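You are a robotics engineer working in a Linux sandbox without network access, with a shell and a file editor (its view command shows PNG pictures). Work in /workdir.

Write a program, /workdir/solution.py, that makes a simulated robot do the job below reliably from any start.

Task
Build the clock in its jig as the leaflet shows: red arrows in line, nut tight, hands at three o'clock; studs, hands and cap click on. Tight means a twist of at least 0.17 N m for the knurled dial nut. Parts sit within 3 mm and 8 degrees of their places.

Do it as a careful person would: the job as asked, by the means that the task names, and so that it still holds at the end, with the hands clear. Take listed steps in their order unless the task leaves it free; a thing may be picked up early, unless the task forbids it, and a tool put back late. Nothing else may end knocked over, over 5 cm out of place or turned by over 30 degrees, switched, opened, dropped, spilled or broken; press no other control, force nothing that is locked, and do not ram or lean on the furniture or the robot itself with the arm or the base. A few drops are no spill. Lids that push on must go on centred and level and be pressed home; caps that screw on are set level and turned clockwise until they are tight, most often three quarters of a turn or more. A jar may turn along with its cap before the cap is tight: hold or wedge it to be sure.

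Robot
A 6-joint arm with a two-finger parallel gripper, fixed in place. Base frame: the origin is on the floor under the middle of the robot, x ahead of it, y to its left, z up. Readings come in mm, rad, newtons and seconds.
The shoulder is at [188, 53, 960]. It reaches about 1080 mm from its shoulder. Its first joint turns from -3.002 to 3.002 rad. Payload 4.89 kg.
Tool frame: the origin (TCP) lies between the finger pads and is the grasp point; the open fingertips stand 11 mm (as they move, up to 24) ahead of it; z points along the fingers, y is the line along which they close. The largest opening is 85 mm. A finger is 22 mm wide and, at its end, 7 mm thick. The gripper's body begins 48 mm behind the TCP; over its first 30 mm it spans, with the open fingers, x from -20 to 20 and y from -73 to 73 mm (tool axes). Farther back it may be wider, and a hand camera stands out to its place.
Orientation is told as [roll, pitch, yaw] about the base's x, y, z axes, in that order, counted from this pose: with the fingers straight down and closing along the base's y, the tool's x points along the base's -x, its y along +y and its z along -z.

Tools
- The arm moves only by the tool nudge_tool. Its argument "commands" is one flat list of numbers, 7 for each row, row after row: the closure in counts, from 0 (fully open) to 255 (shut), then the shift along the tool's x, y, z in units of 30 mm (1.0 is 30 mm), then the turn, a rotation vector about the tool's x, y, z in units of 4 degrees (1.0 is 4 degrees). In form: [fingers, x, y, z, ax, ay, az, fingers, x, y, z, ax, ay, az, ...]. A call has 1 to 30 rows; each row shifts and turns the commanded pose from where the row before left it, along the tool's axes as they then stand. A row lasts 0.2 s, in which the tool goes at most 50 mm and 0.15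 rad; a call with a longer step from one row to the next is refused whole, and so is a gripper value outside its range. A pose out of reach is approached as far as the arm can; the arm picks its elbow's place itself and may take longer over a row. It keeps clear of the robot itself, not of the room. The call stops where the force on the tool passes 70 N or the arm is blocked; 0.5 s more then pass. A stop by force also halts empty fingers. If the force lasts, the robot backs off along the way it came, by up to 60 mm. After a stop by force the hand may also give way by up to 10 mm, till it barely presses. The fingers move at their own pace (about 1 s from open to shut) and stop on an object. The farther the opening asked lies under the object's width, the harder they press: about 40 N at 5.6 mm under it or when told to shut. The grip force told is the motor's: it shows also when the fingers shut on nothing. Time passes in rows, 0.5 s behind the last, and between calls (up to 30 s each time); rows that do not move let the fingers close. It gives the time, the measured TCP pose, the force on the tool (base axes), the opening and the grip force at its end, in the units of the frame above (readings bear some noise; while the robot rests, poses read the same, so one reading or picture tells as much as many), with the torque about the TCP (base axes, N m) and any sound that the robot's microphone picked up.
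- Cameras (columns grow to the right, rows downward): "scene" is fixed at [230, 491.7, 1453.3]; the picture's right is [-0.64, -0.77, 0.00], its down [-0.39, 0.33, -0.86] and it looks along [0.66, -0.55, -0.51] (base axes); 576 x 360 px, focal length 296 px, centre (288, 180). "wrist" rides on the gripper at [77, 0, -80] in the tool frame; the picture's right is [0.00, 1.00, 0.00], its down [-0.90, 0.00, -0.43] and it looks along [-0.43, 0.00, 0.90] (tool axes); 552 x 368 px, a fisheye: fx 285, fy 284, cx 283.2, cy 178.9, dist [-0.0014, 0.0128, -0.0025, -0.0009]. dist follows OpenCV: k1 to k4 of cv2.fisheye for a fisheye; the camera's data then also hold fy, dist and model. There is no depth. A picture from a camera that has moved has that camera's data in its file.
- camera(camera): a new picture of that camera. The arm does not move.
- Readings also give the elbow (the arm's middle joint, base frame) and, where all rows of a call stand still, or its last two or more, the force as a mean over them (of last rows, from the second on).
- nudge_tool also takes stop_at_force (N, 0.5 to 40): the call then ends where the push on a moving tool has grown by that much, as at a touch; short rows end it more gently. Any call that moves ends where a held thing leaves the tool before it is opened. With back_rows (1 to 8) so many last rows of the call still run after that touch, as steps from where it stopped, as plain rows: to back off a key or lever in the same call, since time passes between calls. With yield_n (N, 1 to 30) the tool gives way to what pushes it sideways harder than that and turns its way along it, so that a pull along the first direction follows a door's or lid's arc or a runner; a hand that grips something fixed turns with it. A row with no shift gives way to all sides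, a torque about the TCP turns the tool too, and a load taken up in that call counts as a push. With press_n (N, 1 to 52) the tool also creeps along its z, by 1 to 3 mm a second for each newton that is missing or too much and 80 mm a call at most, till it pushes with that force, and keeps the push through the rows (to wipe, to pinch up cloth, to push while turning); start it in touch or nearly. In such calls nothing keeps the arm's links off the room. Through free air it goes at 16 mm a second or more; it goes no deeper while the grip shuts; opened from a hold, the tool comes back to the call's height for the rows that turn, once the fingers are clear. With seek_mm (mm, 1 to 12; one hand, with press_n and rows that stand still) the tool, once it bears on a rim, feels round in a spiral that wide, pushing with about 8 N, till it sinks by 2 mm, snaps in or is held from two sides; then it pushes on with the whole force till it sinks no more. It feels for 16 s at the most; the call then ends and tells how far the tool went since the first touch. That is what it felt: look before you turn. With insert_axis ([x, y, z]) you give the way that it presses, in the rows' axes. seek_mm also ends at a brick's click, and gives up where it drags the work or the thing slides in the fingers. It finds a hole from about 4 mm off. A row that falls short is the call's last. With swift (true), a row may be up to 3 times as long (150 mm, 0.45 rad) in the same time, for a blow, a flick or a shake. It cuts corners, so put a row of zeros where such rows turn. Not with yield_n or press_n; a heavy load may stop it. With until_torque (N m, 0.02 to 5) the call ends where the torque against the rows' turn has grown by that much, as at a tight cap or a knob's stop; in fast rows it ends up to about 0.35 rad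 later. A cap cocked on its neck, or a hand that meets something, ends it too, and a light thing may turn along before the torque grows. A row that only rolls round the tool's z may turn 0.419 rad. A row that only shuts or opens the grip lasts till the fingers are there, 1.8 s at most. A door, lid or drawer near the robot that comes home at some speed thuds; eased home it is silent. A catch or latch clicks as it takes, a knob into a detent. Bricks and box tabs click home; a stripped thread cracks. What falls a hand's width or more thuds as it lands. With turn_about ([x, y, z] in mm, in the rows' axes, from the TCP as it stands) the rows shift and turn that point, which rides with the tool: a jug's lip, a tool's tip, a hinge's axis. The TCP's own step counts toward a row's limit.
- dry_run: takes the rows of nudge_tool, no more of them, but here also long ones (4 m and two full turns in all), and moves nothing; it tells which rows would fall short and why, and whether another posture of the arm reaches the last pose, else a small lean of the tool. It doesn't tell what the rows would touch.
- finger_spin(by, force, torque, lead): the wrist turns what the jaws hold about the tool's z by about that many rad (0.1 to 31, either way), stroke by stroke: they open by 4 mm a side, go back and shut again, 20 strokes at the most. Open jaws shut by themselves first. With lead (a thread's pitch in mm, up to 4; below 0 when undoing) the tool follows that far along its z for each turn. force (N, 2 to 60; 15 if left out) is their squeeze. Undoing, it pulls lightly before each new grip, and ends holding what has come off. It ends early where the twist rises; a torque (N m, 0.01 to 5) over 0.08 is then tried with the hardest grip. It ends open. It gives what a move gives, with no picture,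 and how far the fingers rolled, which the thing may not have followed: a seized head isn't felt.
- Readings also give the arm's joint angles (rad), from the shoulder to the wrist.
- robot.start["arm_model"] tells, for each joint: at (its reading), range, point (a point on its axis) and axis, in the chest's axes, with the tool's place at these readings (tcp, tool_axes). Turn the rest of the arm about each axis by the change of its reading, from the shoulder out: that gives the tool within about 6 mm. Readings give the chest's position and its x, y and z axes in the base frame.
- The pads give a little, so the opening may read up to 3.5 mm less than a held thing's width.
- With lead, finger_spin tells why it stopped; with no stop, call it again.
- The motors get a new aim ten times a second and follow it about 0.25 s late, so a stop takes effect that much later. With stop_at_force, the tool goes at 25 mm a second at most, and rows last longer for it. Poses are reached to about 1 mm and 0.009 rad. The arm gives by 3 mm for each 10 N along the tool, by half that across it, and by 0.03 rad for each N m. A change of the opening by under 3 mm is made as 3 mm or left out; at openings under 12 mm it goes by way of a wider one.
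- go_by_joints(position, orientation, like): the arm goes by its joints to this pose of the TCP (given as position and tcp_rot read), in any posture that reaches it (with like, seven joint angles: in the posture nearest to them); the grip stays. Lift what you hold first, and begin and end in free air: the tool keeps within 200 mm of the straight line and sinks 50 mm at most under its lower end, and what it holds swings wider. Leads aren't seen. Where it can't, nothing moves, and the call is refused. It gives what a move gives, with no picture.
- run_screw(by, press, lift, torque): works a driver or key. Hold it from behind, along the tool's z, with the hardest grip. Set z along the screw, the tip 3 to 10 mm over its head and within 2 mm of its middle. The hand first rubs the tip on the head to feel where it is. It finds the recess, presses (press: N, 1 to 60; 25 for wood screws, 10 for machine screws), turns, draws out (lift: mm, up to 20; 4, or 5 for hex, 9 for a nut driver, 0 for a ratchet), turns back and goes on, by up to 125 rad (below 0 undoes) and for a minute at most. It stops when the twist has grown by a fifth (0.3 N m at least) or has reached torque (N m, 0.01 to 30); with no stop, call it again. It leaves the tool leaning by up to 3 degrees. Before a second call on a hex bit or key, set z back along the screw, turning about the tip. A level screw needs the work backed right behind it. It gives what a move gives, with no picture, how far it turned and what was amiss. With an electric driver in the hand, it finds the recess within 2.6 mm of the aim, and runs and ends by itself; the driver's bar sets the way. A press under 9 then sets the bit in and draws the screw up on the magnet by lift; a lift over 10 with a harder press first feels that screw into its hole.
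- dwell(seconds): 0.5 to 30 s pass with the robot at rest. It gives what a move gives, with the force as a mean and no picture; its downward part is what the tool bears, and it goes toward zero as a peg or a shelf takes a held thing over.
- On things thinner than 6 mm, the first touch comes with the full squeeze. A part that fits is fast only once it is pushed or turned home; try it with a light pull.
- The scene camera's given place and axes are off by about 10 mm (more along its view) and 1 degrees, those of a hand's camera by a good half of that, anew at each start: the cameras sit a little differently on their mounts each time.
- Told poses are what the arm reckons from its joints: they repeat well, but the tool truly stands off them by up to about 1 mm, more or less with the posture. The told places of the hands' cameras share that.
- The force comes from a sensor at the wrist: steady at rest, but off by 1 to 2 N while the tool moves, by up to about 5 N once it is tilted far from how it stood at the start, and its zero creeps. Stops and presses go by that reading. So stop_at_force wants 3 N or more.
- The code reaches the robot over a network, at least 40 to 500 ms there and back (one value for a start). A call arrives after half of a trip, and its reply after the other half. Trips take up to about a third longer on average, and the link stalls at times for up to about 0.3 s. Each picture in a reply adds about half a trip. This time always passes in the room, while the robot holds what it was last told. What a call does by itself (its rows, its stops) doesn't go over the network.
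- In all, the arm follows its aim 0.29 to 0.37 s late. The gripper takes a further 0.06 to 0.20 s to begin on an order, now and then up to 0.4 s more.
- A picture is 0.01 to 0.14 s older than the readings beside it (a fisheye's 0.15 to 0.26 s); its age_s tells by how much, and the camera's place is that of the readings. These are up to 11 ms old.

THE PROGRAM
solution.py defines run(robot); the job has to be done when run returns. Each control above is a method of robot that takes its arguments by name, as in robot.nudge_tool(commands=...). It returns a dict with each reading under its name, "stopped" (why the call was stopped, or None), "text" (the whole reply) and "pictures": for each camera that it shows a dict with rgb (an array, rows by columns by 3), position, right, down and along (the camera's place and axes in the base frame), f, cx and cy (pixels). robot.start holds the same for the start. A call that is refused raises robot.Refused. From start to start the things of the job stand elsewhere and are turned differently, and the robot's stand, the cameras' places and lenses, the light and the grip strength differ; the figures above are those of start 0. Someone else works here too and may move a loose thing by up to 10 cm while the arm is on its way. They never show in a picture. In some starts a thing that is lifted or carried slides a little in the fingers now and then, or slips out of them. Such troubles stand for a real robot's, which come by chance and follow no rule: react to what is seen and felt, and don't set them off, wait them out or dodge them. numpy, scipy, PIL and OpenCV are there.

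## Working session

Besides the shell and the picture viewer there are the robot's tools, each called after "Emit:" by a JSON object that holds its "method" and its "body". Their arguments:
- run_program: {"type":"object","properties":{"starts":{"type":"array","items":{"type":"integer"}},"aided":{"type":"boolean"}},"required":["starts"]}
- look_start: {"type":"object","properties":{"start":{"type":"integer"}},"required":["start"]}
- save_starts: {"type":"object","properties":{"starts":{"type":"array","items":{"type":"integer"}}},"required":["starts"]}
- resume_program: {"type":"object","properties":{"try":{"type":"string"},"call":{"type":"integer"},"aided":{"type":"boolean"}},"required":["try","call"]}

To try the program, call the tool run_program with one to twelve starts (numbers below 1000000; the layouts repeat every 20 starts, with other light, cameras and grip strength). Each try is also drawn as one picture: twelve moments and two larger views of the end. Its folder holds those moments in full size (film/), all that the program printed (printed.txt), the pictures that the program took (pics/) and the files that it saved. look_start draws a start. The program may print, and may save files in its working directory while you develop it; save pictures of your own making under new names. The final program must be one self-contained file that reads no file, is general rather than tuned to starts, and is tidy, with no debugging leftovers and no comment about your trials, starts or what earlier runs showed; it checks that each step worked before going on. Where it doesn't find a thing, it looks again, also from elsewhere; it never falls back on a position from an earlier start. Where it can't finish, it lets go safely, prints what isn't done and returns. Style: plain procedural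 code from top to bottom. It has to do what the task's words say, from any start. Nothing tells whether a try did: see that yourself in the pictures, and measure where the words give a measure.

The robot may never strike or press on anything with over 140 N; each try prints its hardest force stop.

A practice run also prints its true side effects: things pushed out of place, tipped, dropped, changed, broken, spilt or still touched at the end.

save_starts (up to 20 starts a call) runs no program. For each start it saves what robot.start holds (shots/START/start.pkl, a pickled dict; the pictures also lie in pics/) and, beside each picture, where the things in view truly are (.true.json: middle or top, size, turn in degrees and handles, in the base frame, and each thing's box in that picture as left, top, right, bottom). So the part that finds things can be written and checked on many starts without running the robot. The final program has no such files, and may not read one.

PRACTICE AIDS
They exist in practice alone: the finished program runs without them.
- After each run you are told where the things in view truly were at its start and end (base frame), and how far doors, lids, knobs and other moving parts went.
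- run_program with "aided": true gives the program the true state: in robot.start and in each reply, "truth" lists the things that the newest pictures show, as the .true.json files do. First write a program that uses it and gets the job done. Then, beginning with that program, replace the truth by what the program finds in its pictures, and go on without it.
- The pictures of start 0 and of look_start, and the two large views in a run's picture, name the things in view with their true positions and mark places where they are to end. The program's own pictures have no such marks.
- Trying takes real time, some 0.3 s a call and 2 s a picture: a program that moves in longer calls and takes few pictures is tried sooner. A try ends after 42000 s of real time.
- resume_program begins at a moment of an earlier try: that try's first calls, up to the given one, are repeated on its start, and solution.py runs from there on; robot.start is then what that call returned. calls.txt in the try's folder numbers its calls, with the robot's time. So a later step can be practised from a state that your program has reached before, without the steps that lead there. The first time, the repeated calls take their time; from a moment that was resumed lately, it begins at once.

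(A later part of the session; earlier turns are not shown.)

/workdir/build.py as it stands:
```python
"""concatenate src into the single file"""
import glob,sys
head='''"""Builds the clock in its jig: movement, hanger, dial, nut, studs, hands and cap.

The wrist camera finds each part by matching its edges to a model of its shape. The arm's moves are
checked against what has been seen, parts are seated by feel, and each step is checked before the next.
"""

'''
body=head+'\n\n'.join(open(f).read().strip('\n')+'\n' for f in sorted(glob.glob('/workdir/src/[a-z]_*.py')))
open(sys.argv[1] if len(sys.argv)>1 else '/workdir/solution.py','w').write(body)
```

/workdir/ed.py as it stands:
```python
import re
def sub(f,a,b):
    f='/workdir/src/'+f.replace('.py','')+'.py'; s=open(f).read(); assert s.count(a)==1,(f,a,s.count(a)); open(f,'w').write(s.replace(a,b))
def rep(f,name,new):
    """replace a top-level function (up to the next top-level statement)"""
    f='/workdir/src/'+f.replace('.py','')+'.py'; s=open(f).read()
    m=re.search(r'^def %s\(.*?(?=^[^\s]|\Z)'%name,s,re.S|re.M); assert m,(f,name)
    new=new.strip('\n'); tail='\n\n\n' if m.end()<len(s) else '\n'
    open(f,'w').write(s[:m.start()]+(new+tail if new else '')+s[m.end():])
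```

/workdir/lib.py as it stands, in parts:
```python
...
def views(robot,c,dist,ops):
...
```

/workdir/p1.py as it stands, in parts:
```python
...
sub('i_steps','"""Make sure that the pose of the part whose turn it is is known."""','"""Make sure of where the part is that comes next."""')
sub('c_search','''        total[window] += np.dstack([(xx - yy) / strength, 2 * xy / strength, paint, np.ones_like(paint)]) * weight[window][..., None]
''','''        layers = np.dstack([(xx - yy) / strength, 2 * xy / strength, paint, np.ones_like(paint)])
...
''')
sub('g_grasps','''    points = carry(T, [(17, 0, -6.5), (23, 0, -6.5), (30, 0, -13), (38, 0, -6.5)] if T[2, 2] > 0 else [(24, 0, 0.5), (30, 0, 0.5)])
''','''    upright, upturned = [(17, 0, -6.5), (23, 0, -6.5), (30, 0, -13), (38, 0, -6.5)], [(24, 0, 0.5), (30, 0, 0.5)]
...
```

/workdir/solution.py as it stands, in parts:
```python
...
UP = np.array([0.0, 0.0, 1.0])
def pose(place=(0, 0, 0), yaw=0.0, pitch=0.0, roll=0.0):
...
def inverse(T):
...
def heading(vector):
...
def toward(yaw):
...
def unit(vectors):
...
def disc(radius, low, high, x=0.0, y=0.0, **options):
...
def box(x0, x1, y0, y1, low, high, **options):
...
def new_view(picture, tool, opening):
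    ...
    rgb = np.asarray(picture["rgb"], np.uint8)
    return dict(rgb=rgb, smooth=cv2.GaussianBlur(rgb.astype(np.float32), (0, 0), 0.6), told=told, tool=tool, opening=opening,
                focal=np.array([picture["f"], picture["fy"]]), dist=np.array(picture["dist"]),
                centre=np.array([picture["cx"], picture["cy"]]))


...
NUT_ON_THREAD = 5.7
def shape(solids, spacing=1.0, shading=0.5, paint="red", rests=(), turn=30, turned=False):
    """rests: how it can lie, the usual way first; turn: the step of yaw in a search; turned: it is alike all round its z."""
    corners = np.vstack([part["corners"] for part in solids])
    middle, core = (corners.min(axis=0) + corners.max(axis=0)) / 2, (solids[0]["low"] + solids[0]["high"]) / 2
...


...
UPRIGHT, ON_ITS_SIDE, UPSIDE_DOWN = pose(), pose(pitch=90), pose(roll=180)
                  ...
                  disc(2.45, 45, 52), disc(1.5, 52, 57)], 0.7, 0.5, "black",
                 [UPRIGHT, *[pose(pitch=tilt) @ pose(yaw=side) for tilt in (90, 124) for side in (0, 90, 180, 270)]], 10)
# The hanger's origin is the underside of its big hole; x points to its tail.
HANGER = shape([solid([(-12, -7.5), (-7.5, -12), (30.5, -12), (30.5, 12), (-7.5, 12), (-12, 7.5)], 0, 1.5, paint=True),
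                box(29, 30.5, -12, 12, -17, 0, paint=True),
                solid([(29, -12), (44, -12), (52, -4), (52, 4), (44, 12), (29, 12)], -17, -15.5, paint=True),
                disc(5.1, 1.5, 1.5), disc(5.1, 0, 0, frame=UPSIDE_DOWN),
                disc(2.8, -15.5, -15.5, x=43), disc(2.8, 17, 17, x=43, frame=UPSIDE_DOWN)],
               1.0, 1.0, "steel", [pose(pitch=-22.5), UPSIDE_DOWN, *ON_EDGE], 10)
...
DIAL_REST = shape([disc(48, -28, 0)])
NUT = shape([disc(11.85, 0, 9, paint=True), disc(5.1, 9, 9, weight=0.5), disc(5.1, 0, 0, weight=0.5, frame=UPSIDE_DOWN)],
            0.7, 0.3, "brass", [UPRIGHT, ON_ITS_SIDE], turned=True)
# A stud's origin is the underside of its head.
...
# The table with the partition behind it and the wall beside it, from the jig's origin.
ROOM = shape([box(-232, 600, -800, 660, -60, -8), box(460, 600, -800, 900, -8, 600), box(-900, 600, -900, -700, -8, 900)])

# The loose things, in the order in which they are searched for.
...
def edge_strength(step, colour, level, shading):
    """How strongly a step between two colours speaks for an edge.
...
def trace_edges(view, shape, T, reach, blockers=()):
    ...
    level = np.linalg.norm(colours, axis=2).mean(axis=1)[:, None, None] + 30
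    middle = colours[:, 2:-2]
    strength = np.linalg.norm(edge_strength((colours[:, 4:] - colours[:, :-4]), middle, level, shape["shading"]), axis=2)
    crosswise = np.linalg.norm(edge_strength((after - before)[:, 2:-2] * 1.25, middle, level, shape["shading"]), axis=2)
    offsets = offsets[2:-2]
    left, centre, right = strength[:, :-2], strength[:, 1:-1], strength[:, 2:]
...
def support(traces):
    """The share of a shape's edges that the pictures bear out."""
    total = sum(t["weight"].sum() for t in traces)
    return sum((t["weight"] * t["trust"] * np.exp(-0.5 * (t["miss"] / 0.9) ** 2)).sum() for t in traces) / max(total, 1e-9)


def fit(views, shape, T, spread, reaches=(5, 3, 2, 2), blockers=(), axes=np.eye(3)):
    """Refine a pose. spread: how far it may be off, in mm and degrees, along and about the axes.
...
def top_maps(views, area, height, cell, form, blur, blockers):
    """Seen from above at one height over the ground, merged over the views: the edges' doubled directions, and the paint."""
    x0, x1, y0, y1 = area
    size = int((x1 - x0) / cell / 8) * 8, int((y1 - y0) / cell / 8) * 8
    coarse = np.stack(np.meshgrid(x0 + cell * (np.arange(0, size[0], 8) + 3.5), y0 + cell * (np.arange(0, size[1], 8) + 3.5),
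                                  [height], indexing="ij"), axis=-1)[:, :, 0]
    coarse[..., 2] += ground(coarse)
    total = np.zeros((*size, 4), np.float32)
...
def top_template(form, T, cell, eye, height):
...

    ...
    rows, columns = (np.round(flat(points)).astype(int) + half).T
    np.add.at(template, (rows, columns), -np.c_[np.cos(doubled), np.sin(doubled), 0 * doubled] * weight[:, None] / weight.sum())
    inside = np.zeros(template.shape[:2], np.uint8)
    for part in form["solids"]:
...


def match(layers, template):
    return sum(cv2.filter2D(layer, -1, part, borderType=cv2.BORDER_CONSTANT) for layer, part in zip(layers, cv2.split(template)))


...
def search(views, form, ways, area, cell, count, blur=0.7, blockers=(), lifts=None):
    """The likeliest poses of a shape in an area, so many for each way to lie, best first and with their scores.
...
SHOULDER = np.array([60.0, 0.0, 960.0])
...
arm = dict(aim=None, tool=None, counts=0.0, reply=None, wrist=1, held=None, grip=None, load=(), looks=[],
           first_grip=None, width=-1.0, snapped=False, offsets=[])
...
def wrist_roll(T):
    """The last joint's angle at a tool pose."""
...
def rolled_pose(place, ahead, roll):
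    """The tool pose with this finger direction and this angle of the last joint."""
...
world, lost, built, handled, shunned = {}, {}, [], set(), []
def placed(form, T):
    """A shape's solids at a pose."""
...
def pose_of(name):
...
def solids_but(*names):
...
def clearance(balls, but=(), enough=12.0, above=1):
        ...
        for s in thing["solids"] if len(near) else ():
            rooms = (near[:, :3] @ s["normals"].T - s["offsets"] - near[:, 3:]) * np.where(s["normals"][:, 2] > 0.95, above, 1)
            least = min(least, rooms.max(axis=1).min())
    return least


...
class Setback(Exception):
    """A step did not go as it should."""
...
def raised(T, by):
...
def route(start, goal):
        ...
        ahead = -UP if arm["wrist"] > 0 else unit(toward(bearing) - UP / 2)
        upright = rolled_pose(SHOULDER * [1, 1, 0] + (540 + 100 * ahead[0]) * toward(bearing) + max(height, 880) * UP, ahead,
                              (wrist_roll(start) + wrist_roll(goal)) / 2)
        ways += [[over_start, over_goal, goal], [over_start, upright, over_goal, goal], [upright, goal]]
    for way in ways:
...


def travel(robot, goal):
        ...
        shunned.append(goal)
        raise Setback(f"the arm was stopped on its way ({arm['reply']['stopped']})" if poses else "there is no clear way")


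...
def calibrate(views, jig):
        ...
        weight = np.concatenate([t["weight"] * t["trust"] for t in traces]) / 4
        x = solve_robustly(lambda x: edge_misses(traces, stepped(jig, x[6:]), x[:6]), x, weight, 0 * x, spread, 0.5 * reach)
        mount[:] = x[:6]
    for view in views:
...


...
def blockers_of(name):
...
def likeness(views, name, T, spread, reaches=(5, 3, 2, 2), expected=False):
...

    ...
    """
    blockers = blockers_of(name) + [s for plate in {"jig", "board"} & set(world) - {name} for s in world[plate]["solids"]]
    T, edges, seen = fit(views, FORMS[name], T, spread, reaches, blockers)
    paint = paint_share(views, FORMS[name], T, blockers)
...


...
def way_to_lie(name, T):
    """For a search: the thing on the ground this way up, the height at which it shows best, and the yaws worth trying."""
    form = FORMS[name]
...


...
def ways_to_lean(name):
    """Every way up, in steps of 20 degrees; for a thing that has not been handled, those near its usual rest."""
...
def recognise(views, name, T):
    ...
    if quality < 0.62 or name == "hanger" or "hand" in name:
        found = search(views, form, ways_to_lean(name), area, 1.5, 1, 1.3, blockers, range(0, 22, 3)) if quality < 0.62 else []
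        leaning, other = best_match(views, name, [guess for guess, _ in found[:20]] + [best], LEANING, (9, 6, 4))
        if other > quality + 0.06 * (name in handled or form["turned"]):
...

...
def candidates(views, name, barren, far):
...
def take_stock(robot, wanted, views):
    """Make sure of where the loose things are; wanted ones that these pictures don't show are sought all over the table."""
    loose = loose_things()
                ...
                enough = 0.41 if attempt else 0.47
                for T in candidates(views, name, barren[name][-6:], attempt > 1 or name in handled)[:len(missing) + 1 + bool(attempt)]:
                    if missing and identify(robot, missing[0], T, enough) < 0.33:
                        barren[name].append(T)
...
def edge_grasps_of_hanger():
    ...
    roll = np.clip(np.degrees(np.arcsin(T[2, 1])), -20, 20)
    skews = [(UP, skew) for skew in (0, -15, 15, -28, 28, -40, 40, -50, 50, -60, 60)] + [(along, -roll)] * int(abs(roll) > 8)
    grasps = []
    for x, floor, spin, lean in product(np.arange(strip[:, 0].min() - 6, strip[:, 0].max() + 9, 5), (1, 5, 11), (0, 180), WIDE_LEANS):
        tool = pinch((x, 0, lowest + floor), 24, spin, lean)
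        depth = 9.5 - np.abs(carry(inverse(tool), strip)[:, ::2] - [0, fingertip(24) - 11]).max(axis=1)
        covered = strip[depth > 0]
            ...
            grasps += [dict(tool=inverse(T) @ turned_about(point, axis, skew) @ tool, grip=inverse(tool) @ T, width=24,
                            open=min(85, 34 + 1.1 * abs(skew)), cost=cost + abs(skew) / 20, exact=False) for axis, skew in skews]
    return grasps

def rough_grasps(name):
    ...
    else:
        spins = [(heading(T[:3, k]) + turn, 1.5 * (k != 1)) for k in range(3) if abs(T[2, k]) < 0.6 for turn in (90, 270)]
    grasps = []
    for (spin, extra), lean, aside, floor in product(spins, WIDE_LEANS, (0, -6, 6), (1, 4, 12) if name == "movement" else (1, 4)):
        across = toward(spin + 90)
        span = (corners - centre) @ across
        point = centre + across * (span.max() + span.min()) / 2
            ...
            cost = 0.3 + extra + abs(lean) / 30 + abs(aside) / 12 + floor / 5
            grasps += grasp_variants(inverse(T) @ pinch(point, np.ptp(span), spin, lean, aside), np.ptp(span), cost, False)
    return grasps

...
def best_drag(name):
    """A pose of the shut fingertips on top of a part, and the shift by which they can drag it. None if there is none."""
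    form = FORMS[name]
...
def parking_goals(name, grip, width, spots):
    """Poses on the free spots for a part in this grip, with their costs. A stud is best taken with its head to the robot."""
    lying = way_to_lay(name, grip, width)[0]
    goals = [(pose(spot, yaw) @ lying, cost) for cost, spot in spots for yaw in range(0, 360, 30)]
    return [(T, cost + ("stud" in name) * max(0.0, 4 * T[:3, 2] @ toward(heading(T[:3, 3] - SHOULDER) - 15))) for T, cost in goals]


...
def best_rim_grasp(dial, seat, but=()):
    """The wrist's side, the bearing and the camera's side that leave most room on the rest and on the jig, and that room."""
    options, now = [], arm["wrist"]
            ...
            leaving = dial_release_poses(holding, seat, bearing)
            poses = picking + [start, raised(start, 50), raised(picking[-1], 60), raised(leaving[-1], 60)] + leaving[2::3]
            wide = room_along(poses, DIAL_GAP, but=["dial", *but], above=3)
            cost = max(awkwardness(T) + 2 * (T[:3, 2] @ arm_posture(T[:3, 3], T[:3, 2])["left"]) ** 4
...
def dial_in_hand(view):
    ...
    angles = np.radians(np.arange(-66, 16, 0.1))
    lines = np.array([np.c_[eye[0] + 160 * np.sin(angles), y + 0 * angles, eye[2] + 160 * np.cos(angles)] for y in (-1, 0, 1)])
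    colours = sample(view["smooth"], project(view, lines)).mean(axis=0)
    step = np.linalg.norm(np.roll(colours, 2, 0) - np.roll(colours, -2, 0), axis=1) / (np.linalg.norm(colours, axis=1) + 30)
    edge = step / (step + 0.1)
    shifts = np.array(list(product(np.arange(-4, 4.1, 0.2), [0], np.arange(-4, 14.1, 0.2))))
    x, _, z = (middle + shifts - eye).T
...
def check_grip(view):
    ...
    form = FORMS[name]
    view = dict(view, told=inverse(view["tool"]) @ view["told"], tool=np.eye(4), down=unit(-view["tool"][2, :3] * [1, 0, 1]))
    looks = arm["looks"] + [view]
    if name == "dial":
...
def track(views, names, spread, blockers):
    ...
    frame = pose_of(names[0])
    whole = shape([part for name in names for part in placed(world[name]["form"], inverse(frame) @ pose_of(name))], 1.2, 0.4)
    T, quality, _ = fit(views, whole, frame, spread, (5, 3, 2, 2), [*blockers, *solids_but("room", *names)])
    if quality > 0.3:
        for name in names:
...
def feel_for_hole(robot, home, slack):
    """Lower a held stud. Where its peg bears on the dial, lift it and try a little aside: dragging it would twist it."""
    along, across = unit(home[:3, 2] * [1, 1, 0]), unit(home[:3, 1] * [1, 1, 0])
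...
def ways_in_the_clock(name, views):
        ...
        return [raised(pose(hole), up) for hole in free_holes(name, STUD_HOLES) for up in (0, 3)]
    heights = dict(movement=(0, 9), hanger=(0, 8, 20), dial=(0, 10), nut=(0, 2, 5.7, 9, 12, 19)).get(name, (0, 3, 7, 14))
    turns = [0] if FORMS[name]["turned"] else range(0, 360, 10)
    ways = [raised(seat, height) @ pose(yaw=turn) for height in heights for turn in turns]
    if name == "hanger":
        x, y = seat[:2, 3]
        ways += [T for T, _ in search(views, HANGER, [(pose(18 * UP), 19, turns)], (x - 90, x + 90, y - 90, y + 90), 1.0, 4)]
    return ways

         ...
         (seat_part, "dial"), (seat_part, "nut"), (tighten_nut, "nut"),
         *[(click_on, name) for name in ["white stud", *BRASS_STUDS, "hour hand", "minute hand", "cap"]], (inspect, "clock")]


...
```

```bash
cd /workdir && cat > /tmp/tidy.py <<'EOF'
import sys; sys.path.insert(0,'/workdir')
from ed import *
sub('b_camera','''    return dict(rgb=rgb, smooth=cv2.GaussianBlur(rgb.astype(np.float32), (0, 0), 0.6), told=told, tool=tool, opening=opening,
                focal=''','''    smooth = cv2.GaussianBlur(rgb.astype(np.float32), (0, 0), 0.6)
    return dict(rgb=rgb, smooth=smooth, told=told, tool=tool, opening=opening,
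                focal=''')
sub('b_parts','''    """rests: how it can lie, the usual way first; turn: the step of yaw in a search; turned: it is alike all round its z."""
''','''    """A thing's model.

    rests: how it can lie, the usual way first; turn: the step of yaw in a search; turned: it is alike all round its z.
    """
''')
sub('b_parts','''                 [UPRIGHT, *[pose(pitch=tilt) @ pose(yaw=side) for tilt in (90, 124) for side in (0, 90, 180, 270)]], 10)''',
'''                 [UPRIGHT, *[pose(pitch=tilt) @ pose(yaw=side) for tilt in (90, 124) for side in range(0, 360, 90)]],
                 10)''')
sub('b_parts','''disc(5.1, 9, 9, weight=0.5), disc(5.1, 0, 0, weight=0.5, frame=UPSIDE_DOWN)],''','''disc(5.1, 9, 9, weight=0.5),
             disc(5.1, 0, 0, weight=0.5, frame=UPSIDE_DOWN)],''')
sub('b_parts','''box(460, 600, -800, 900, -8, 600), box(-900''','''box(460, 600, -800, 900, -8, 600),
              box(-900''')
sub('c_fitting','''    middle = colours[:, 2:-2]
    strength = np.linalg.norm(edge_strength((colours[:, 4:] - colours[:, :-4]), middle, level, shape["shading"]), axis=2)
    crosswise = np.linalg.norm(edge_strength((after - before)[:, 2:-2] * 1.25, middle, level, shape["shading"]), axis=2)
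''','''    strength, crosswise = (np.linalg.norm(edge_strength(step, colours[:, 2:-2], level, shape["shading"]), axis=2)
                           for step in (colours[:, 4:] - colours[:, :-4], (after - before)[:, 2:-2] * 1.25))
''')
sub('c_fitting','''    total = sum(t["weight"].sum() for t in traces)
    return sum((t["weight"] * t["trust"] * np.exp(-0.5 * (t["miss"] / 0.9) ** 2)).sum() for t in traces) / max(total, 1e-9)
''','''    borne_out = sum((t["weight"] * t["trust"] * np.exp(-0.5 * (t["miss"] / 0.9) ** 2)).sum() for t in traces)
    return borne_out / max(sum(t["weight"].sum() for t in traces), 1e-9)
''')
sub('c_search','''    """Seen from above at one height over the ground, merged over the views: the edges' doubled directions, and the paint."""''',
'''    """The edges' doubled directions and the paint, seen from above at one height over the ground, from all views."""''')
sub('c_search','''    coarse = np.stack(np.meshgrid(x0 + cell * (np.arange(0, size[0], 8) + 3.5), y0 + cell * (np.arange(0, size[1], 8) + 3.5),
                                  [height], indexing="ij"), axis=-1)[:, :, 0]
''','''    xs, ys = (first + cell * (np.arange(0, count, 8) + 3.5) for first, count in zip((x0, y0), size))
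    coarse = np.stack(np.meshgrid(xs, ys, [height], indexing="ij"), axis=-1)[:, :, 0]
''')
sub('c_search','''    np.add.at(template, (rows, columns), -np.c_[np.cos(doubled), np.sin(doubled), 0 * doubled] * weight[:, None] / weight.sum())
''','''    directions = -np.c_[np.cos(doubled), np.sin(doubled), 0 * doubled]
    np.add.at(template, (rows, columns), directions * weight[:, None] / weight.sum())
''')
sub('c_search','''borderType=cv2.BORDER_CONSTANT) for layer, part''','''borderType=cv2.BORDER_CONSTANT)
               for layer, part''')
sub('d_world','''            rooms = (near[:, :3] @ s["normals"].T - s["offsets"] - near[:, 3:]) * np.where(s["normals"][:, 2] > 0.95, above, 1)
''','''            rooms = near[:, :3] @ s["normals"].T - s["offsets"] - near[:, 3:]
            rooms[:, s["normals"][:, 2] > 0.95] *= above
''')
sub('e_motion','''        upright = rolled_pose(SHOULDER * [1, 1, 0] + (540 + 100 * ahead[0]) * toward(bearing) + max(height, 880) * UP, ahead,
                              (wrist_roll(start) + wrist_roll(goal)) / 2)
''','''        place = SHOULDER * [1, 1, 0] + (540 + 100 * ahead[0]) * toward(bearing) + max(height, 880) * UP
        upright = rolled_pose(place, ahead, (wrist_roll(start) + wrist_roll(goal)) / 2)
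''')
sub('e_motion','''        raise Setback(f"the arm was stopped on its way ({arm['reply']['stopped']})" if poses else "there is no clear way")''',
'''        raise Setback(f"the arm was stopped ({arm['reply']['stopped']})" if poses else "there is no clear way")''')
sub('f_looking','''x[:6]), x, weight, 0 * x, spread, 0.5 * reach)''','''x[:6]),
                           x, weight, 0 * x, spread, 0.5 * reach)''')
sub('f_looking','''    blockers = blockers_of(name) + [s for plate in {"jig", "board"} & set(world) - {name} for s in world[plate]["solids"]]
''','''    blockers = solids_but("room", "unknown", name)
''')
sub('f_looking','''    """For a search: the thing on the ground this way up, the height at which it shows best, and the yaws worth trying."""''',
'''    """For a search: the thing on the ground this way up, the height at which it shows best, and the yaws to try."""''')
sub('f_looking','''        found = search(views, form, ways_to_lean(name), area, 1.5, 1, 1.3, blockers, range(0, 22, 3)) if quality < 0.62 else []
''','''        ways = ways_to_lean(name) if quality < 0.62 else []
        found = search(views, form, ways, area, 1.5, 1, 1.3, blockers, range(0, 22, 3))
''')
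sub('f_looking','''    """Make sure of where the loose things are; wanted ones that these pictures don't show are sought all over the table."""''',
'''    """Make sure of where the loose things are; wanted ones that the pictures don't show are sought everywhere."""''')
sub('f_looking','''                for T in candidates(views, name, barren[name][-6:], attempt > 1 or name in handled)[:len(missing) + 1 + bool(attempt)]:
                    if missing and identify(robot, missing[0], T, enough) < 0.33:''','''                places = candidates(views, name, barren[name][-6:], attempt > 1 or name in handled)
                for T in places[:len(missing) + 1 + bool(attempt)]:
                    if missing and identify(robot, missing[0], T, enough) < 0.36:''')
sub('g_grasps','''    skews = [(UP, skew) for skew in (0, -15, 15, -28, 28, -40, 40, -50, 50, -60, 60)] + [(along, -roll)] * int(abs(roll) > 8)
    grasps = []
    for x, floor, spin, lean in product(np.arange(strip[:, 0].min() - 6, strip[:, 0].max() + 9, 5), (1, 5, 11), (0, 180), WIDE_LEANS):
''','''    skews = [(UP, skew) for skew in (0, -15, 15, -28, 28, -40, 40, -50, 50, -60, 60)]
    skews += [(along, -roll)] * int(abs(roll) > 8)
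    grasps, stations = [], np.arange(strip[:, 0].min() - 6, strip[:, 0].max() + 9, 5)
    for x, floor, spin, lean in product(stations, (1, 5, 11), (0, 180), WIDE_LEANS):
''')
sub('g_grasps','''cost=cost + abs(skew) / 20, exact=False) for axis, skew in skews]''','''cost=cost + abs(skew) / 20, exact=False)
                       for axis, skew in skews]''')
sub('g_grasps','''        spins = [(heading(T[:3, k]) + turn, 1.5 * (k != 1)) for k in range(3) if abs(T[2, k]) < 0.6 for turn in (90, 270)]
    grasps = []
    for (spin, extra), lean, aside, floor in product(spins, WIDE_LEANS, (0, -6, 6), (1, 4, 12) if name == "movement" else (1, 4)):
''','''        spins = [(heading(T[:3, k]) + turn, 1.5 * (k != 1))
                 for k in range(3) if abs(T[2, k]) < 0.6 for turn in (90, 270)]
    grasps, floors = [], (1, 4, 12) if name == "movement" else (1, 4)
    for (spin, extra), lean, aside, floor in product(spins, WIDE_LEANS, (0, -6, 6), floors):
''')
sub('g_grasps','''            grasps += grasp_variants(inverse(T) @ pinch(point, np.ptp(span), spin, lean, aside), np.ptp(span), cost, False)
''','''            tool = inverse(T) @ pinch(point, np.ptp(span), spin, lean, aside)
            grasps += grasp_variants(tool, np.ptp(span), cost, False)
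''')
sub('g_grasps','''    """A pose of the shut fingertips on top of a part, and the shift by which they can drag it. None if there is none."""''',
'''    """A pose of the shut fingertips on top of a part and the shift by which they can drag it, or None."""''')
sub('g_grasps','''    """Poses on the free spots for a part in this grip, with their costs. A stud is best taken with its head to the robot."""''',
'''    """Poses on the free spots for a part in this grip, with their costs. A stud's head best points to the robot."""''')
sub('g_grasps','''- SHOULDER) - 15))) for T, cost in goals]''','''- SHOULDER) - 15)))
            for T, cost in goals]''')
sub('g_grasps','''    """The wrist's side, the bearing and the camera's side that leave most room on the rest and on the jig, and that room."""''',
'''    """The wrist's side, the bearing and the camera's side that leave most room on rest and jig, and that room."""''')
sub('g_grasps','''            poses = picking + [start, raised(start, 50), raised(picking[-1], 60), raised(leaving[-1], 60)] + leaving[2::3]
''','''            above = [raised(start, 50), raised(picking[-1], 60), raised(leaving[-1], 60)]
            poses = [*picking, start, *above, *leaving[2::3]]
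''')
sub('h_handling','''    lines = np.array([np.c_[eye[0] + 160 * np.sin(angles), y + 0 * angles, eye[2] + 160 * np.cos(angles)] for y in (-1, 0, 1)])
''','''    lines = np.array([np.c_[eye[0] + 160 * np.sin(angles), y + 0 * angles, eye[2] + 160 * np.cos(angles)]
                      for y in (-1, 0, 1)])
''')
sub('h_handling','''    step = np.linalg.norm(np.roll(colours, 2, 0) - np.roll(colours, -2, 0), axis=1) / (np.linalg.norm(colours, axis=1) + 30)
''','''    step = np.linalg.norm(np.roll(colours, 2, 0) - np.roll(colours, -2, 0), axis=1)
    step /= np.linalg.norm(colours, axis=1) + 30
''')
sub('h_handling','''tool=np.eye(4), down=unit(''','''tool=np.eye(4),
                down=unit(''')
sub('h_handling','''    whole = shape([part for name in names for part in placed(world[name]["form"], inverse(frame) @ pose_of(name))], 1.2, 0.4)
    T, quality, _ = fit(views, whole, frame, spread, (5, 3, 2, 2), [*blockers, *solids_but("room", *names)])
''','''    parts = [part for name in names for part in placed(world[name]["form"], inverse(frame) @ pose_of(name))]
    blockers = [*blockers, *solids_but("room", *names)]
    T, quality, _ = fit(views, shape(parts, 1.2, 0.4), frame, spread, (5, 3, 2, 2), blockers)
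''')
sub('h_handling','''    """Lower a held stud. Where its peg bears on the dial, lift it and try a little aside: dragging it would twist it."""''',
'''    """Lower a held stud. Where its peg bears on the dial, lift it and try a little aside: dragging would twist it."""''')
sub('i_steps','''    heights = dict(movement=(0, 9), hanger=(0, 8, 20), dial=(0, 10), nut=(0, 2, 5.7, 9, 12, 19)).get(name, (0, 3, 7, 14))
''','''    heights = dict(movement=(0, 9), hanger=(0, 8, 20), dial=(0, 10), nut=(0, 2, NUT_ON_THREAD, 9, 12, 19))
''')
sub('i_steps','''for height in heights for turn in turns]''','''for height in heights.get(name, (0, 3, 7, 14)) for turn in turns]''')
sub('i_steps','''        ways += [T for T, _ in search(views, HANGER, [(pose(18 * UP), 19, turns)], (x - 90, x + 90, y - 90, y + 90), 1.0, 4)]
''','''        area = (x - 90, x + 90, y - 90, y + 90)
        ways += [T for T, _ in search(views, HANGER, [(pose(18 * UP), 19, turns)], area, 1.0, 4)]
''')
sub('i_steps','''"minute hand", "cap"]], (inspect, "clock")]''','''"minute hand", "cap"]],
         (inspect, "clock")]''')
EOF
python3 /tmp/tidy.py && awk 'length>120 {print FILENAME":"FNR": "$0}' src/*.py; python3 build.py; python3 -c "
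import solution"
cat > /tmp/unused.py <<'EOF'
import ast,sys,re
s=open('/workdir/solution.py').read(); t=ast.parse(s)
top=[]
for n in t.body:
    if isinstance(n,(ast.FunctionDef,ast.ClassDef)): top.append(n.name)
    elif isinstance(n,ast.Assign):
        for x in n.targets:
            top+=[m.id for m in ast.walk(x) if isinstance(m,ast.Name)]
loads=[m.id for m in ast.walk(t) if isinstance(m,ast.Name) and isinstance(m.ctx,ast.Load)]
print('unused top',[n for n in top if n not in loads])
import builtins
for n in ast.walk(t):
    if isinstance(n,ast.FunctionDef):
        st={m.id for m in ast.walk(n) if isinstance(m,ast.Name) and isinstance(m.ctx,ast.Store)}|{a.arg for m in ast.walk(n) if isinstance(m,ast.arguments) for a in m.args+m.kwonlyargs+([m.vararg] if m.vararg else [])+([m.kwarg] if m.kwarg else [])}|{m.name for m in ast.walk(n) if isinstance(m,(ast.FunctionDef,ast.ExceptHandler)) and m is not n}
        ld={m.id for m in ast.walk(n) if isinstance(m,ast.Name) and isinstance(m.ctx,ast.Load)}
        if n in t.body:
            u=st-ld-{'_',None}
            if u: print(n.name,'unused',u)
            und=ld-st-set(top)-set(dir(builtins))-{'np','cv2','Rotation','product','lru_cache'}
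            if und: print(n.name,'UNDEFINED',und)
            sh=st&set(top)
            if sh: print(n.name,'shadows',sh)
EOF
python3 /tmp/unused.py
```

```text
unused top ['run']
hidden shadows {'cross'}
new_view shadows {'opening'}
gripper_solids shadows {'opening'}
fingertip shadows {'opening'}
trace_edges shadows {'shape'}
solve_robustly shadows {'hold'}
fit shadows {'shape'}
tour shadows {'attempt'}
take_stock shadows {'attempt'}
inspect unused {'name'}
survey unused {'name'}
check_table unused {'name'}
```

Emit:
{"method": "run_program", "body": {"starts": [279,278,277,276,275,274,273,272,271,270]}}

```text
start 279: the program ran to its end; ended at 1635 s after 809 calls; force stops 0; side effects: none; picture: runs/037_start279/film.png
truly, at the start (base frame, mm): clock movement middle [472.0, -210.0, 768.0], turned 174.0 degrees; clock hanger middle [468.0, -560.0, 745.0], turned 109.0 degrees; poured dial middle [561.0, 2.0, 771.0], turned -36.0 degrees; knurled dial nut middle [514.0, -416.0, 744.0], turned -160.0 degrees; twelve stud middle [759.0, -343.0, 747.0], turned -86.0 degrees; hour stud middle [800.0, -151.0, 747.0], turned -31.0 degrees; hour stud middle [568.0, -350.0, 747.0], turned -176.0 degrees; hour stud middle [704.0, -355.0, 747.0], turned -31.0 degrees; short hour hand middle [667.0, -495.0, 759.0], turned -100.0 degrees; long minute hand middle [662.0, -571.0, 759.0], turned -100.0 degrees; centre cap middle [511.0, -328.0, 746.0], turned 31.0 degrees; dial rest middle [561.0, 2.0, 754.0], turned -61.0 degrees
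truly, at the end (base frame, mm): poured dial middle [611.0, -200.0, 771.0], turned -90.0 degrees; knurled dial nut middle [610.0, -200.0, 778.0], turned -151.0 degrees; twelve stud middle [681.0, -200.0, 777.0], turned 91.0 degrees; hour stud middle [611.0, -130.0, 777.0], turned -24.0 degrees; hour stud middle [541.0, -200.0, 777.0], turned -140.0 degrees; hour stud middle [611.0, -270.0, 777.0], turned -160.0 degrees; short hour hand middle [611.0, -219.0, 789.0], turned -90.0 degrees; long minute hand middle [637.0, -201.0, 796.0], turned -91.0 degrees; centre cap middle [610.0, -200.0, 805.0], turned 53.0 degrees; dial rest middle [561.0, 2.0, 754.0], turned -61.0 degrees; clock leaflet middle [925.0, -302.0, 873.0], turned -93.0 degrees; clock parts board middle [656.0, -499.0, 753.0], turned -100.0 degrees
white stud: the arm was stopped (stopped in row 8: the held thing left the tool; the commanded pose is now the measured one)
minute hand: the arm was stopped (stopped in row 9: the held thing left the tool; the commanded pose is now the measured one)
The clock is built.

start 278: the program ran to its end; ended at 1460 s after 725 calls; force stops 0; side effects: none; picture: runs/037_start278/film.png
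truly, at the start (base frame, mm): clock movement middle [613.0, -585.0, 768.0], turned -81.0 degrees; clock hanger middle [862.0, -312.0, 745.0], turned -9.0 degrees; poured dial middle [683.0, 120.0, 771.0], turned -32.0 degrees; knurled dial nut middle [668.0, -267.0, 744.0], turned 160.0 degrees; twelve stud middle [600.0, -434.0, 747.0], turned -63.0 degrees; hour stud middle [553.0, -427.0, 747.0], turned -118.0 degrees; hour stud middle [724.0, -600.0, 747.0], turned -115.0 degrees; hour stud middle [715.0, -164.0, 755.0], turned -117.0 degrees; short hour hand middle [758.0, -418.0, 759.0], turned -104.0 degrees; long minute hand middle [748.0, -494.0, 759.0], turned -104.0 degrees; centre cap middle [796.0, -271.0, 746.0], turned -131.0 degrees
truly, at the end (base frame, mm): poured dial middle [711.0, -150.0, 771.0], turned -93.0 degrees; knurled dial nut middle [711.0, -150.0, 778.0], turned -158.0 degrees; twelve stud middle [781.0, -153.0, 777.0], turned -91.0 degrees; hour stud middle [715.0, -80.0, 777.0], turned 50.0 degrees; hour stud middle [641.0, -146.0, 777.0], turned -159.0 degrees; hour stud middle [707.0, -220.0, 777.0], turned -53.0 degrees; short hour hand middle [709.0, -169.0, 789.0], turned -93.0 degrees; long minute hand middle [737.0, -152.0, 796.0], turned -93.0 degrees; centre cap middle [711.0, -150.0, 805.0], turned -111.0 degrees; clock leaflet middle [1024.0, -170.0, 873.0], turned -94.0 degrees; dial rest middle [683.0, 120.0, 754.0], turned -57.0 degrees; clock parts board middle [747.0, -422.0, 753.0], turned -104.0 degrees
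The clock is built.

start 277: the program ran to its end; ended at 1541 s after 713 calls; force stops 0; side effects: none; picture: runs/037_start277/film.png
truly, at the start (base frame, mm): clock movement middle [619.0, -327.0, 768.0], turned -111.0 degrees; clock hanger middle [600.0, -490.0, 745.0], turned 57.0 degrees; poured dial middle [631.0, 1.0, 771.0], turned -31.0 degrees; knurled dial nut middle [478.0, -455.0, 744.0], turned -115.0 degrees; twelve stud middle [588.0, -564.0, 747.0], turned -57.0 degrees; hour stud middle [708.0, -628.0, 747.0], turned 36.0 degrees; hour stud middle [494.0, -254.0, 747.0], turned 51.0 degrees; short hour hand middle [749.0, -478.0, 759.0], turned -92.0 degrees; long minute hand middle [755.0, -554.0, 759.0], turned -92.0 degrees; centre cap middle [466.0, -597.0, 746.0], turned 173.0 degrees
truly, at the end (base frame, mm): poured dial middle [660.0, -201.0, 771.0], turned -91.0 degrees; knurled dial nut middle [660.0, -200.0, 778.0], turned -104.0 degrees; twelve stud middle [730.0, -202.0, 777.0], turned -72.0 degrees; hour stud middle [661.0, -131.0, 777.0], turned 36.0 degrees; hour stud middle [659.0, -271.0, 777.0], turned -40.0 degrees; hour stud middle [590.0, -199.0, 777.0], turned -91.0 degrees; short hour hand middle [659.0, -219.0, 789.0], turned -91.0 degrees; long minute hand middle [686.0, -201.0, 796.0], turned -91.0 degrees; centre cap middle [660.0, -200.0, 805.0], turned -156.0 degrees; dial rest middle [631.0, 0.0, 754.0], turned -56.0 degrees; clock leaflet middle [948.0, -230.0, 873.0], turned -84.0 degrees; clock parts board middle [738.0, -483.0, 753.0], turned -92.0 degrees
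The clock is built.

start 276: the program ran to its end; ended at 1539 s after 721 calls; force stops 0; side effects: none; picture: runs/037_start276/film.png
truly, at the start (base frame, mm): clock movement middle [567.0, -262.0, 768.0], turned 147.0 degrees; clock hanger middle [527.0, -86.0, 751.0], turned -98.0 degrees; poured dial middle [704.0, 139.0, 771.0], turned -50.0 degrees; knurled dial nut middle [600.0, -377.0, 744.0], turned -159.0 degrees; twelve stud middle [469.0, -408.0, 747.0], turned 49.0 degrees; hour stud middle [656.0, -16.0, 755.0], turned -52.0 degrees; hour stud middle [664.0, -509.0, 747.0], turned 95.0 degrees; hour stud middle [614.0, -42.0, 755.0], turned 23.0 degrees; short hour hand middle [758.0, -344.0, 759.0], turned -98.0 degrees; long minute hand middle [756.0, -421.0, 759.0], turned -98.0 degrees; centre cap middle [471.0, -331.0, 746.0], turned 162.0 degrees; clock parts board middle [747.0, -349.0, 753.0], turned -98.0 degrees
truly, at the end (base frame, mm): poured dial middle [611.0, -50.0, 771.0], turned -89.0 degrees; knurled dial nut middle [611.0, -50.0, 778.0], turned -141.0 degrees; twelve stud middle [681.0, -49.0, 777.0], turned -51.0 degrees; hour stud middle [610.0, 20.0, 777.0], turned 96.0 degrees; hour stud middle [541.0, -51.0, 777.0], turned -80.0 degrees; hour stud middle [612.0, -120.0, 777.0], turned -144.0 degrees; short hour hand middle [611.0, -69.0, 789.0], turned -90.0 degrees; long minute hand middle [637.0, -50.0, 796.0], turned -89.0 degrees; centre cap middle [611.0, -50.0, 805.0], turned -157.0 degrees; dial rest middle [704.0, 139.0, 754.0], turned -75.0 degrees; clock leaflet middle [948.0, 72.0, 873.0], turned -90.0 degrees; clock parts board middle [747.0, -349.0, 753.0], turned -98.0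 degrees
The clock is built.

start 275: the program ran to its end; ended at 1361 s after 672 calls; force stops 0; side effects: none; picture: runs/037_start275/film.png
truly, at the start (base frame, mm): clock movement middle [555.0, -306.0, 768.0], turned 83.0 degrees; clock hanger middle [575.0, -510.0, 745.0], turned -123.0 degrees; poured dial middle [661.0, -22.0, 771.0], turned -38.0 degrees; knurled dial nut middle [554.0, -437.0, 744.0], turned 84.0 degrees; twelve stud middle [605.0, -583.0, 747.0], turned 147.0 degrees; hour stud middle [841.0, -143.0, 747.0], turned 138.0 degrees; hour stud middle [849.0, -631.0, 747.0], turned 152.0 degrees; hour stud middle [581.0, -650.0, 747.0], turned -102.0 degrees; short hour hand middle [792.0, -479.0, 759.0], turned -72.0 degrees; long minute hand middle [824.0, -548.0, 759.0], turned -72.0 degrees; centre cap middle [595.0, -381.0, 746.0], turned -74.0 degrees
truly, at the end (base frame, mm): poured dial middle [710.0, -249.0, 771.0], turned -89.0 degrees; knurled dial nut middle [710.0, -249.0, 778.0], turned 82.0 degrees; twelve stud middle [780.0, -248.0, 777.0], turned 58.0 degrees; hour stud middle [709.0, -179.0, 777.0], turned 50.0 degrees; hour stud middle [640.0, -250.0, 777.0], turned -133.0 degrees; hour stud middle [710.0, -319.0, 777.0], turned -111.0 degrees; short hour hand middle [710.0, -268.0, 789.0], turned -89.0 degrees; long minute hand middle [737.0, -249.0, 796.0], turned -89.0 degrees; centre cap middle [710.0, -249.0, 805.0], turned -63.0 degrees; dial rest middle [661.0, -22.0, 754.0], turned -63.0 degrees; clock parts board middle [784.0, -487.0, 753.0], turned -72.0 degrees; clock leaflet middle [1036.0, -204.0, 873.0], turned -93.0 degrees
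The clock is built.

start 274: the program ran to its end; ended at 1593 s after 752 calls; force stops 0; side effects: none; picture: runs/037_start274/film.png
truly, at the start (base frame, mm): clock movement middle [453.0, -355.0, 768.0], turned 49.0 degrees; clock hanger middle [730.0, -90.0, 753.0], turned -20.0 degrees; poured dial middle [499.0, 113.0, 771.0], turned -97.0 degrees; knurled dial nut middle [526.0, -209.0, 744.0], turned 63.0 degrees; twelve stud middle [603.0, -50.0, 755.0], turned 118.0 degrees; hour stud middle [667.0, -152.0, 755.0], turned 172.0 degrees; hour stud middle [658.0, -528.0, 747.0], turned -32.0 degrees; hour stud middle [439.0, -488.0, 747.0], turned -32.0 degrees; short hour hand middle [609.0, -363.0, 759.0], turned -90.0 degrees; long minute hand middle [618.0, -439.0, 759.0], turned -90.0 degrees; centre cap middle [716.0, -290.0, 745.0], turned 76.0 degrees; dial rest middle [499.0, 113.0, 754.0], turned -122.0 degrees
truly, at the end (base frame, mm): poured dial middle [610.0, -100.0, 771.0], turned -91.0 degrees; knurled dial nut middle [610.0, -100.0, 778.0], turned 114.0 degrees; twelve stud middle [680.0, -101.0, 777.0], turned -34.0 degrees; hour stud middle [609.0, -170.0, 777.0], turned -44.0 degrees; hour stud middle [540.0, -99.0, 777.0], turned -90.0 degrees; hour stud middle [611.0, -30.0, 777.0], turned 51.0 degrees; short hour hand middle [609.0, -119.0, 789.0], turned -91.0 degrees; long minute hand middle [636.0, -101.0, 796.0], turned -91.0 degrees; centre cap middle [610.0, -100.0, 805.0], turned 86.0 degrees; clock leaflet middle [896.0, -164.0, 873.0], turned -97.0 degrees; dial rest middle [499.0, 113.0, 754.0], turned -122.0 degrees; clock parts board middle [599.0, -369.0, 753.0], turned -90.0 degrees
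The clock is built.

start 273: the program ran to its end; ended at 1699 s after 725 calls; force stops 0; side effects: none; picture: runs/037_start273/film.png
truly, at the start (base frame, mm): clock movement middle [640.0, -326.0, 768.0], turned 26.0 degrees; clock hanger middle [936.0, -610.0, 745.0], turned 84.0 degrees; poured dial middle [776.0, 47.0, 771.0], turned -89.0 degrees; knurled dial nut middle [562.0, -454.0, 744.0], turned -12.0 degrees; twelve stud middle [792.0, -428.0, 747.0], turned -5.0 degrees; hour stud middle [764.0, -153.0, 755.0], turned -142.0 degrees; hour stud middle [601.0, -206.0, 747.0], turned 15.0 degrees; hour stud middle [706.0, -637.0, 747.0], turned -168.0 degrees; short hour hand middle [731.0, -491.0, 759.0], turned -76.0 degrees; long minute hand middle [758.0, -563.0, 759.0], turned -76.0 degrees; centre cap middle [548.0, -562.0, 746.0], turned -67.0 degrees
truly, at the end (base frame, mm): poured dial middle [710.0, -200.0, 771.0], turned -92.0 degrees; knurled dial nut middle [710.0, -200.0, 778.0], turned 5.0 degrees; twelve stud middle [780.0, -201.0, 777.0], turned 90.0 degrees; hour stud middle [712.0, -130.0, 777.0], turned -13.0 degrees; hour stud middle [708.0, -269.0, 777.0], turned -76.0 degrees; hour stud middle [640.0, -198.0, 777.0], turned -174.0 degrees; short hour hand middle [710.0, -218.0, 789.0], turned -91.0 degrees; long minute hand middle [737.0, -200.0, 796.0], turned -91.0 degrees; centre cap middle [711.0, -200.0, 805.0], turned -27.0 degrees; clock leaflet middle [1002.0, -293.0, 873.0], turned -86.0 degrees; dial rest middle [776.0, 47.0, 754.0], turned -114.0 degrees; clock parts board middle [723.0, -499.0, 753.0], turned -76.0 degrees
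The clock is built.

start 272: the program ran to its end; ended at 1429 s after 696 calls; force stops 0; side effects: none; picture: runs/037_start272/film.png
truly, at the start (base frame, mm): clock movement middle [663.0, -535.0, 768.0], turned -92.0 degrees; clock hanger middle [585.0, -325.0, 745.0], turned 115.0 degrees; poured dial middle [654.0, 18.0, 771.0], turned -37.0 degrees; knurled dial nut middle [529.0, -394.0, 744.0], turned -27.0 degrees; twelve stud middle [658.0, -253.0, 755.0], turned 102.0 degrees; hour stud middle [862.0, -231.0, 747.0], turned -121.0 degrees; hour stud middle [608.0, -453.0, 747.0], turned 131.0 degrees; short hour hand middle [839.0, -410.0, 759.0], turned -83.0 degrees; long minute hand middle [857.0, -484.0, 759.0], turned -83.0 degrees
truly, at the end (base frame, mm): poured dial middle [711.0, -199.0, 771.0], turned -90.0 degrees; knurled dial nut middle [711.0, -200.0, 778.0], turned -5.0 degrees; twelve stud middle [781.0, -199.0, 777.0], turned 7.0 degrees; hour stud middle [641.0, -200.0, 777.0], turned -173.0 degrees; hour stud middle [711.0, -269.0, 777.0], turned -101.0 degrees; hour stud middle [710.0, -129.0, 777.0], turned 73.0 degrees; short hour hand middle [711.0, -218.0, 789.0], turned -90.0 degrees; long minute hand middle [737.0, -200.0, 796.0], turned -90.0 degrees; centre cap middle [711.0, -200.0, 805.0], turned 167.0 degrees; dial rest middle [654.0, 18.0, 754.0], turned -62.0 degrees; clock parts board middle [830.0, -418.0, 753.0], turned -83.0 degrees; clock leaflet middle [1029.0, -176.0, 873.0], turned -93.0 degrees
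The clock is built.

start 271: the program ran to its end; ended at 1597 s after 704 calls; force stops 0; side effects: none; picture: runs/037_start271/film.png
truly, at the start (base frame, mm): clock movement middle [556.0, -327.0, 768.0], turned 96.0 degrees; clock hanger middle [512.0, -478.0, 745.0], turned 59.0 degrees; poured dial middle [732.0, 32.0, 771.0], turned -102.0 degrees; knurled dial nut middle [620.0, -443.0, 744.0], turned 161.0 degrees; twelve stud middle [667.0, -645.0, 747.0], turned 154.0 degrees; hour stud middle [480.0, -367.0, 747.0], turned -92.0 degrees; hour stud middle [766.0, -181.0, 755.0], turned 45.0 degrees; hour stud middle [822.0, -356.0, 747.0], turned -59.0 degrees; short hour hand middle [740.0, -439.0, 759.0], turned -89.0 degrees; long minute hand middle [751.0, -515.0, 759.0], turned -89.0 degrees; centre cap middle [557.0, -95.0, 746.0], turned -85.0 degrees
truly, at the end (base frame, mm): poured dial middle [660.0, -199.0, 771.0], turned -94.0 degrees; knurled dial nut middle [660.0, -200.0, 778.0], turned 148.0 degrees; twelve stud middle [730.0, -204.0, 777.0], turned 61.0 degrees; hour stud middle [665.0, -130.0, 777.0], turned 27.0 degrees; hour stud middle [590.0, -195.0, 777.0], turned -166.0 degrees; hour stud middle [655.0, -269.0, 777.0], turned -148.0 degrees; short hour hand middle [659.0, -218.0, 789.0], turned -94.0 degrees; long minute hand middle [687.0, -202.0, 796.0], turned -94.0 degrees; centre cap middle [660.0, -200.0, 805.0], turned -89.0 degrees; dial rest middle [732.0, 32.0, 754.0], turned -127.0 degrees; clock leaflet middle [956.0, -293.0, 873.0], turned -93.0 degrees; clock parts board middle [730.0, -446.0, 753.0], turned -89.0 degrees
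The clock is built.

start 270: the program ran to its end; ended at 1685 s after 669 calls; force stops 0; side effects: none; picture: runs/037_start270/film.png
truly, at the start (base frame, mm): clock movement middle [474.0, -530.0, 768.0], turned -70.0 degrees; clock hanger middle [639.0, -280.0, 745.0], turned -37.0 degrees; poured dial middle [481.0, 37.0, 771.0], turned -34.0 degrees; knurled dial nut middle [429.0, -182.0, 744.0], turned 78.0 degrees; hour stud middle [648.0, -558.0, 747.0], turned 123.0 degrees; hour stud middle [709.0, -396.0, 747.0], turned -50.0 degrees; hour stud middle [414.0, -379.0, 747.0], turned 147.0 degrees; short hour hand middle [610.0, -418.0, 759.0], turned -87.0 degrees; long minute hand middle [622.0, -494.0, 759.0], turned -87.0 degrees; centre cap middle [506.0, -356.0, 745.0], turned -109.0 degrees
truly, at the end (base frame, mm): poured dial middle [561.0, -150.0, 771.0], turned -90.0 degrees; knurled dial nut middle [560.0, -150.0, 778.0], turned 71.0 degrees; twelve stud middle [631.0, -150.0, 777.0], turned -71.0 degrees; hour stud middle [560.0, -220.0, 777.0], turned -121.0 degrees; hour stud middle [561.0, -80.0, 777.0], turned 27.0 degrees; hour stud middle [491.0, -149.0, 777.0], turned -139.0 degrees; short hour hand middle [560.0, -169.0, 789.0], turned -90.0 degrees; long minute hand middle [587.0, -150.0, 796.0], turned -91.0 degrees; centre cap middle [560.0, -150.0, 805.0], turned -99.0 degrees; dial rest middle [481.0, 37.0, 754.0], turned -59.0 degrees; clock leaflet middle [848.0, -54.0, 873.0], turned -100.0 degrees; clock parts board middle [600.0, -425.0, 753.0], turned -87.0 degrees
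The clock is built.
```

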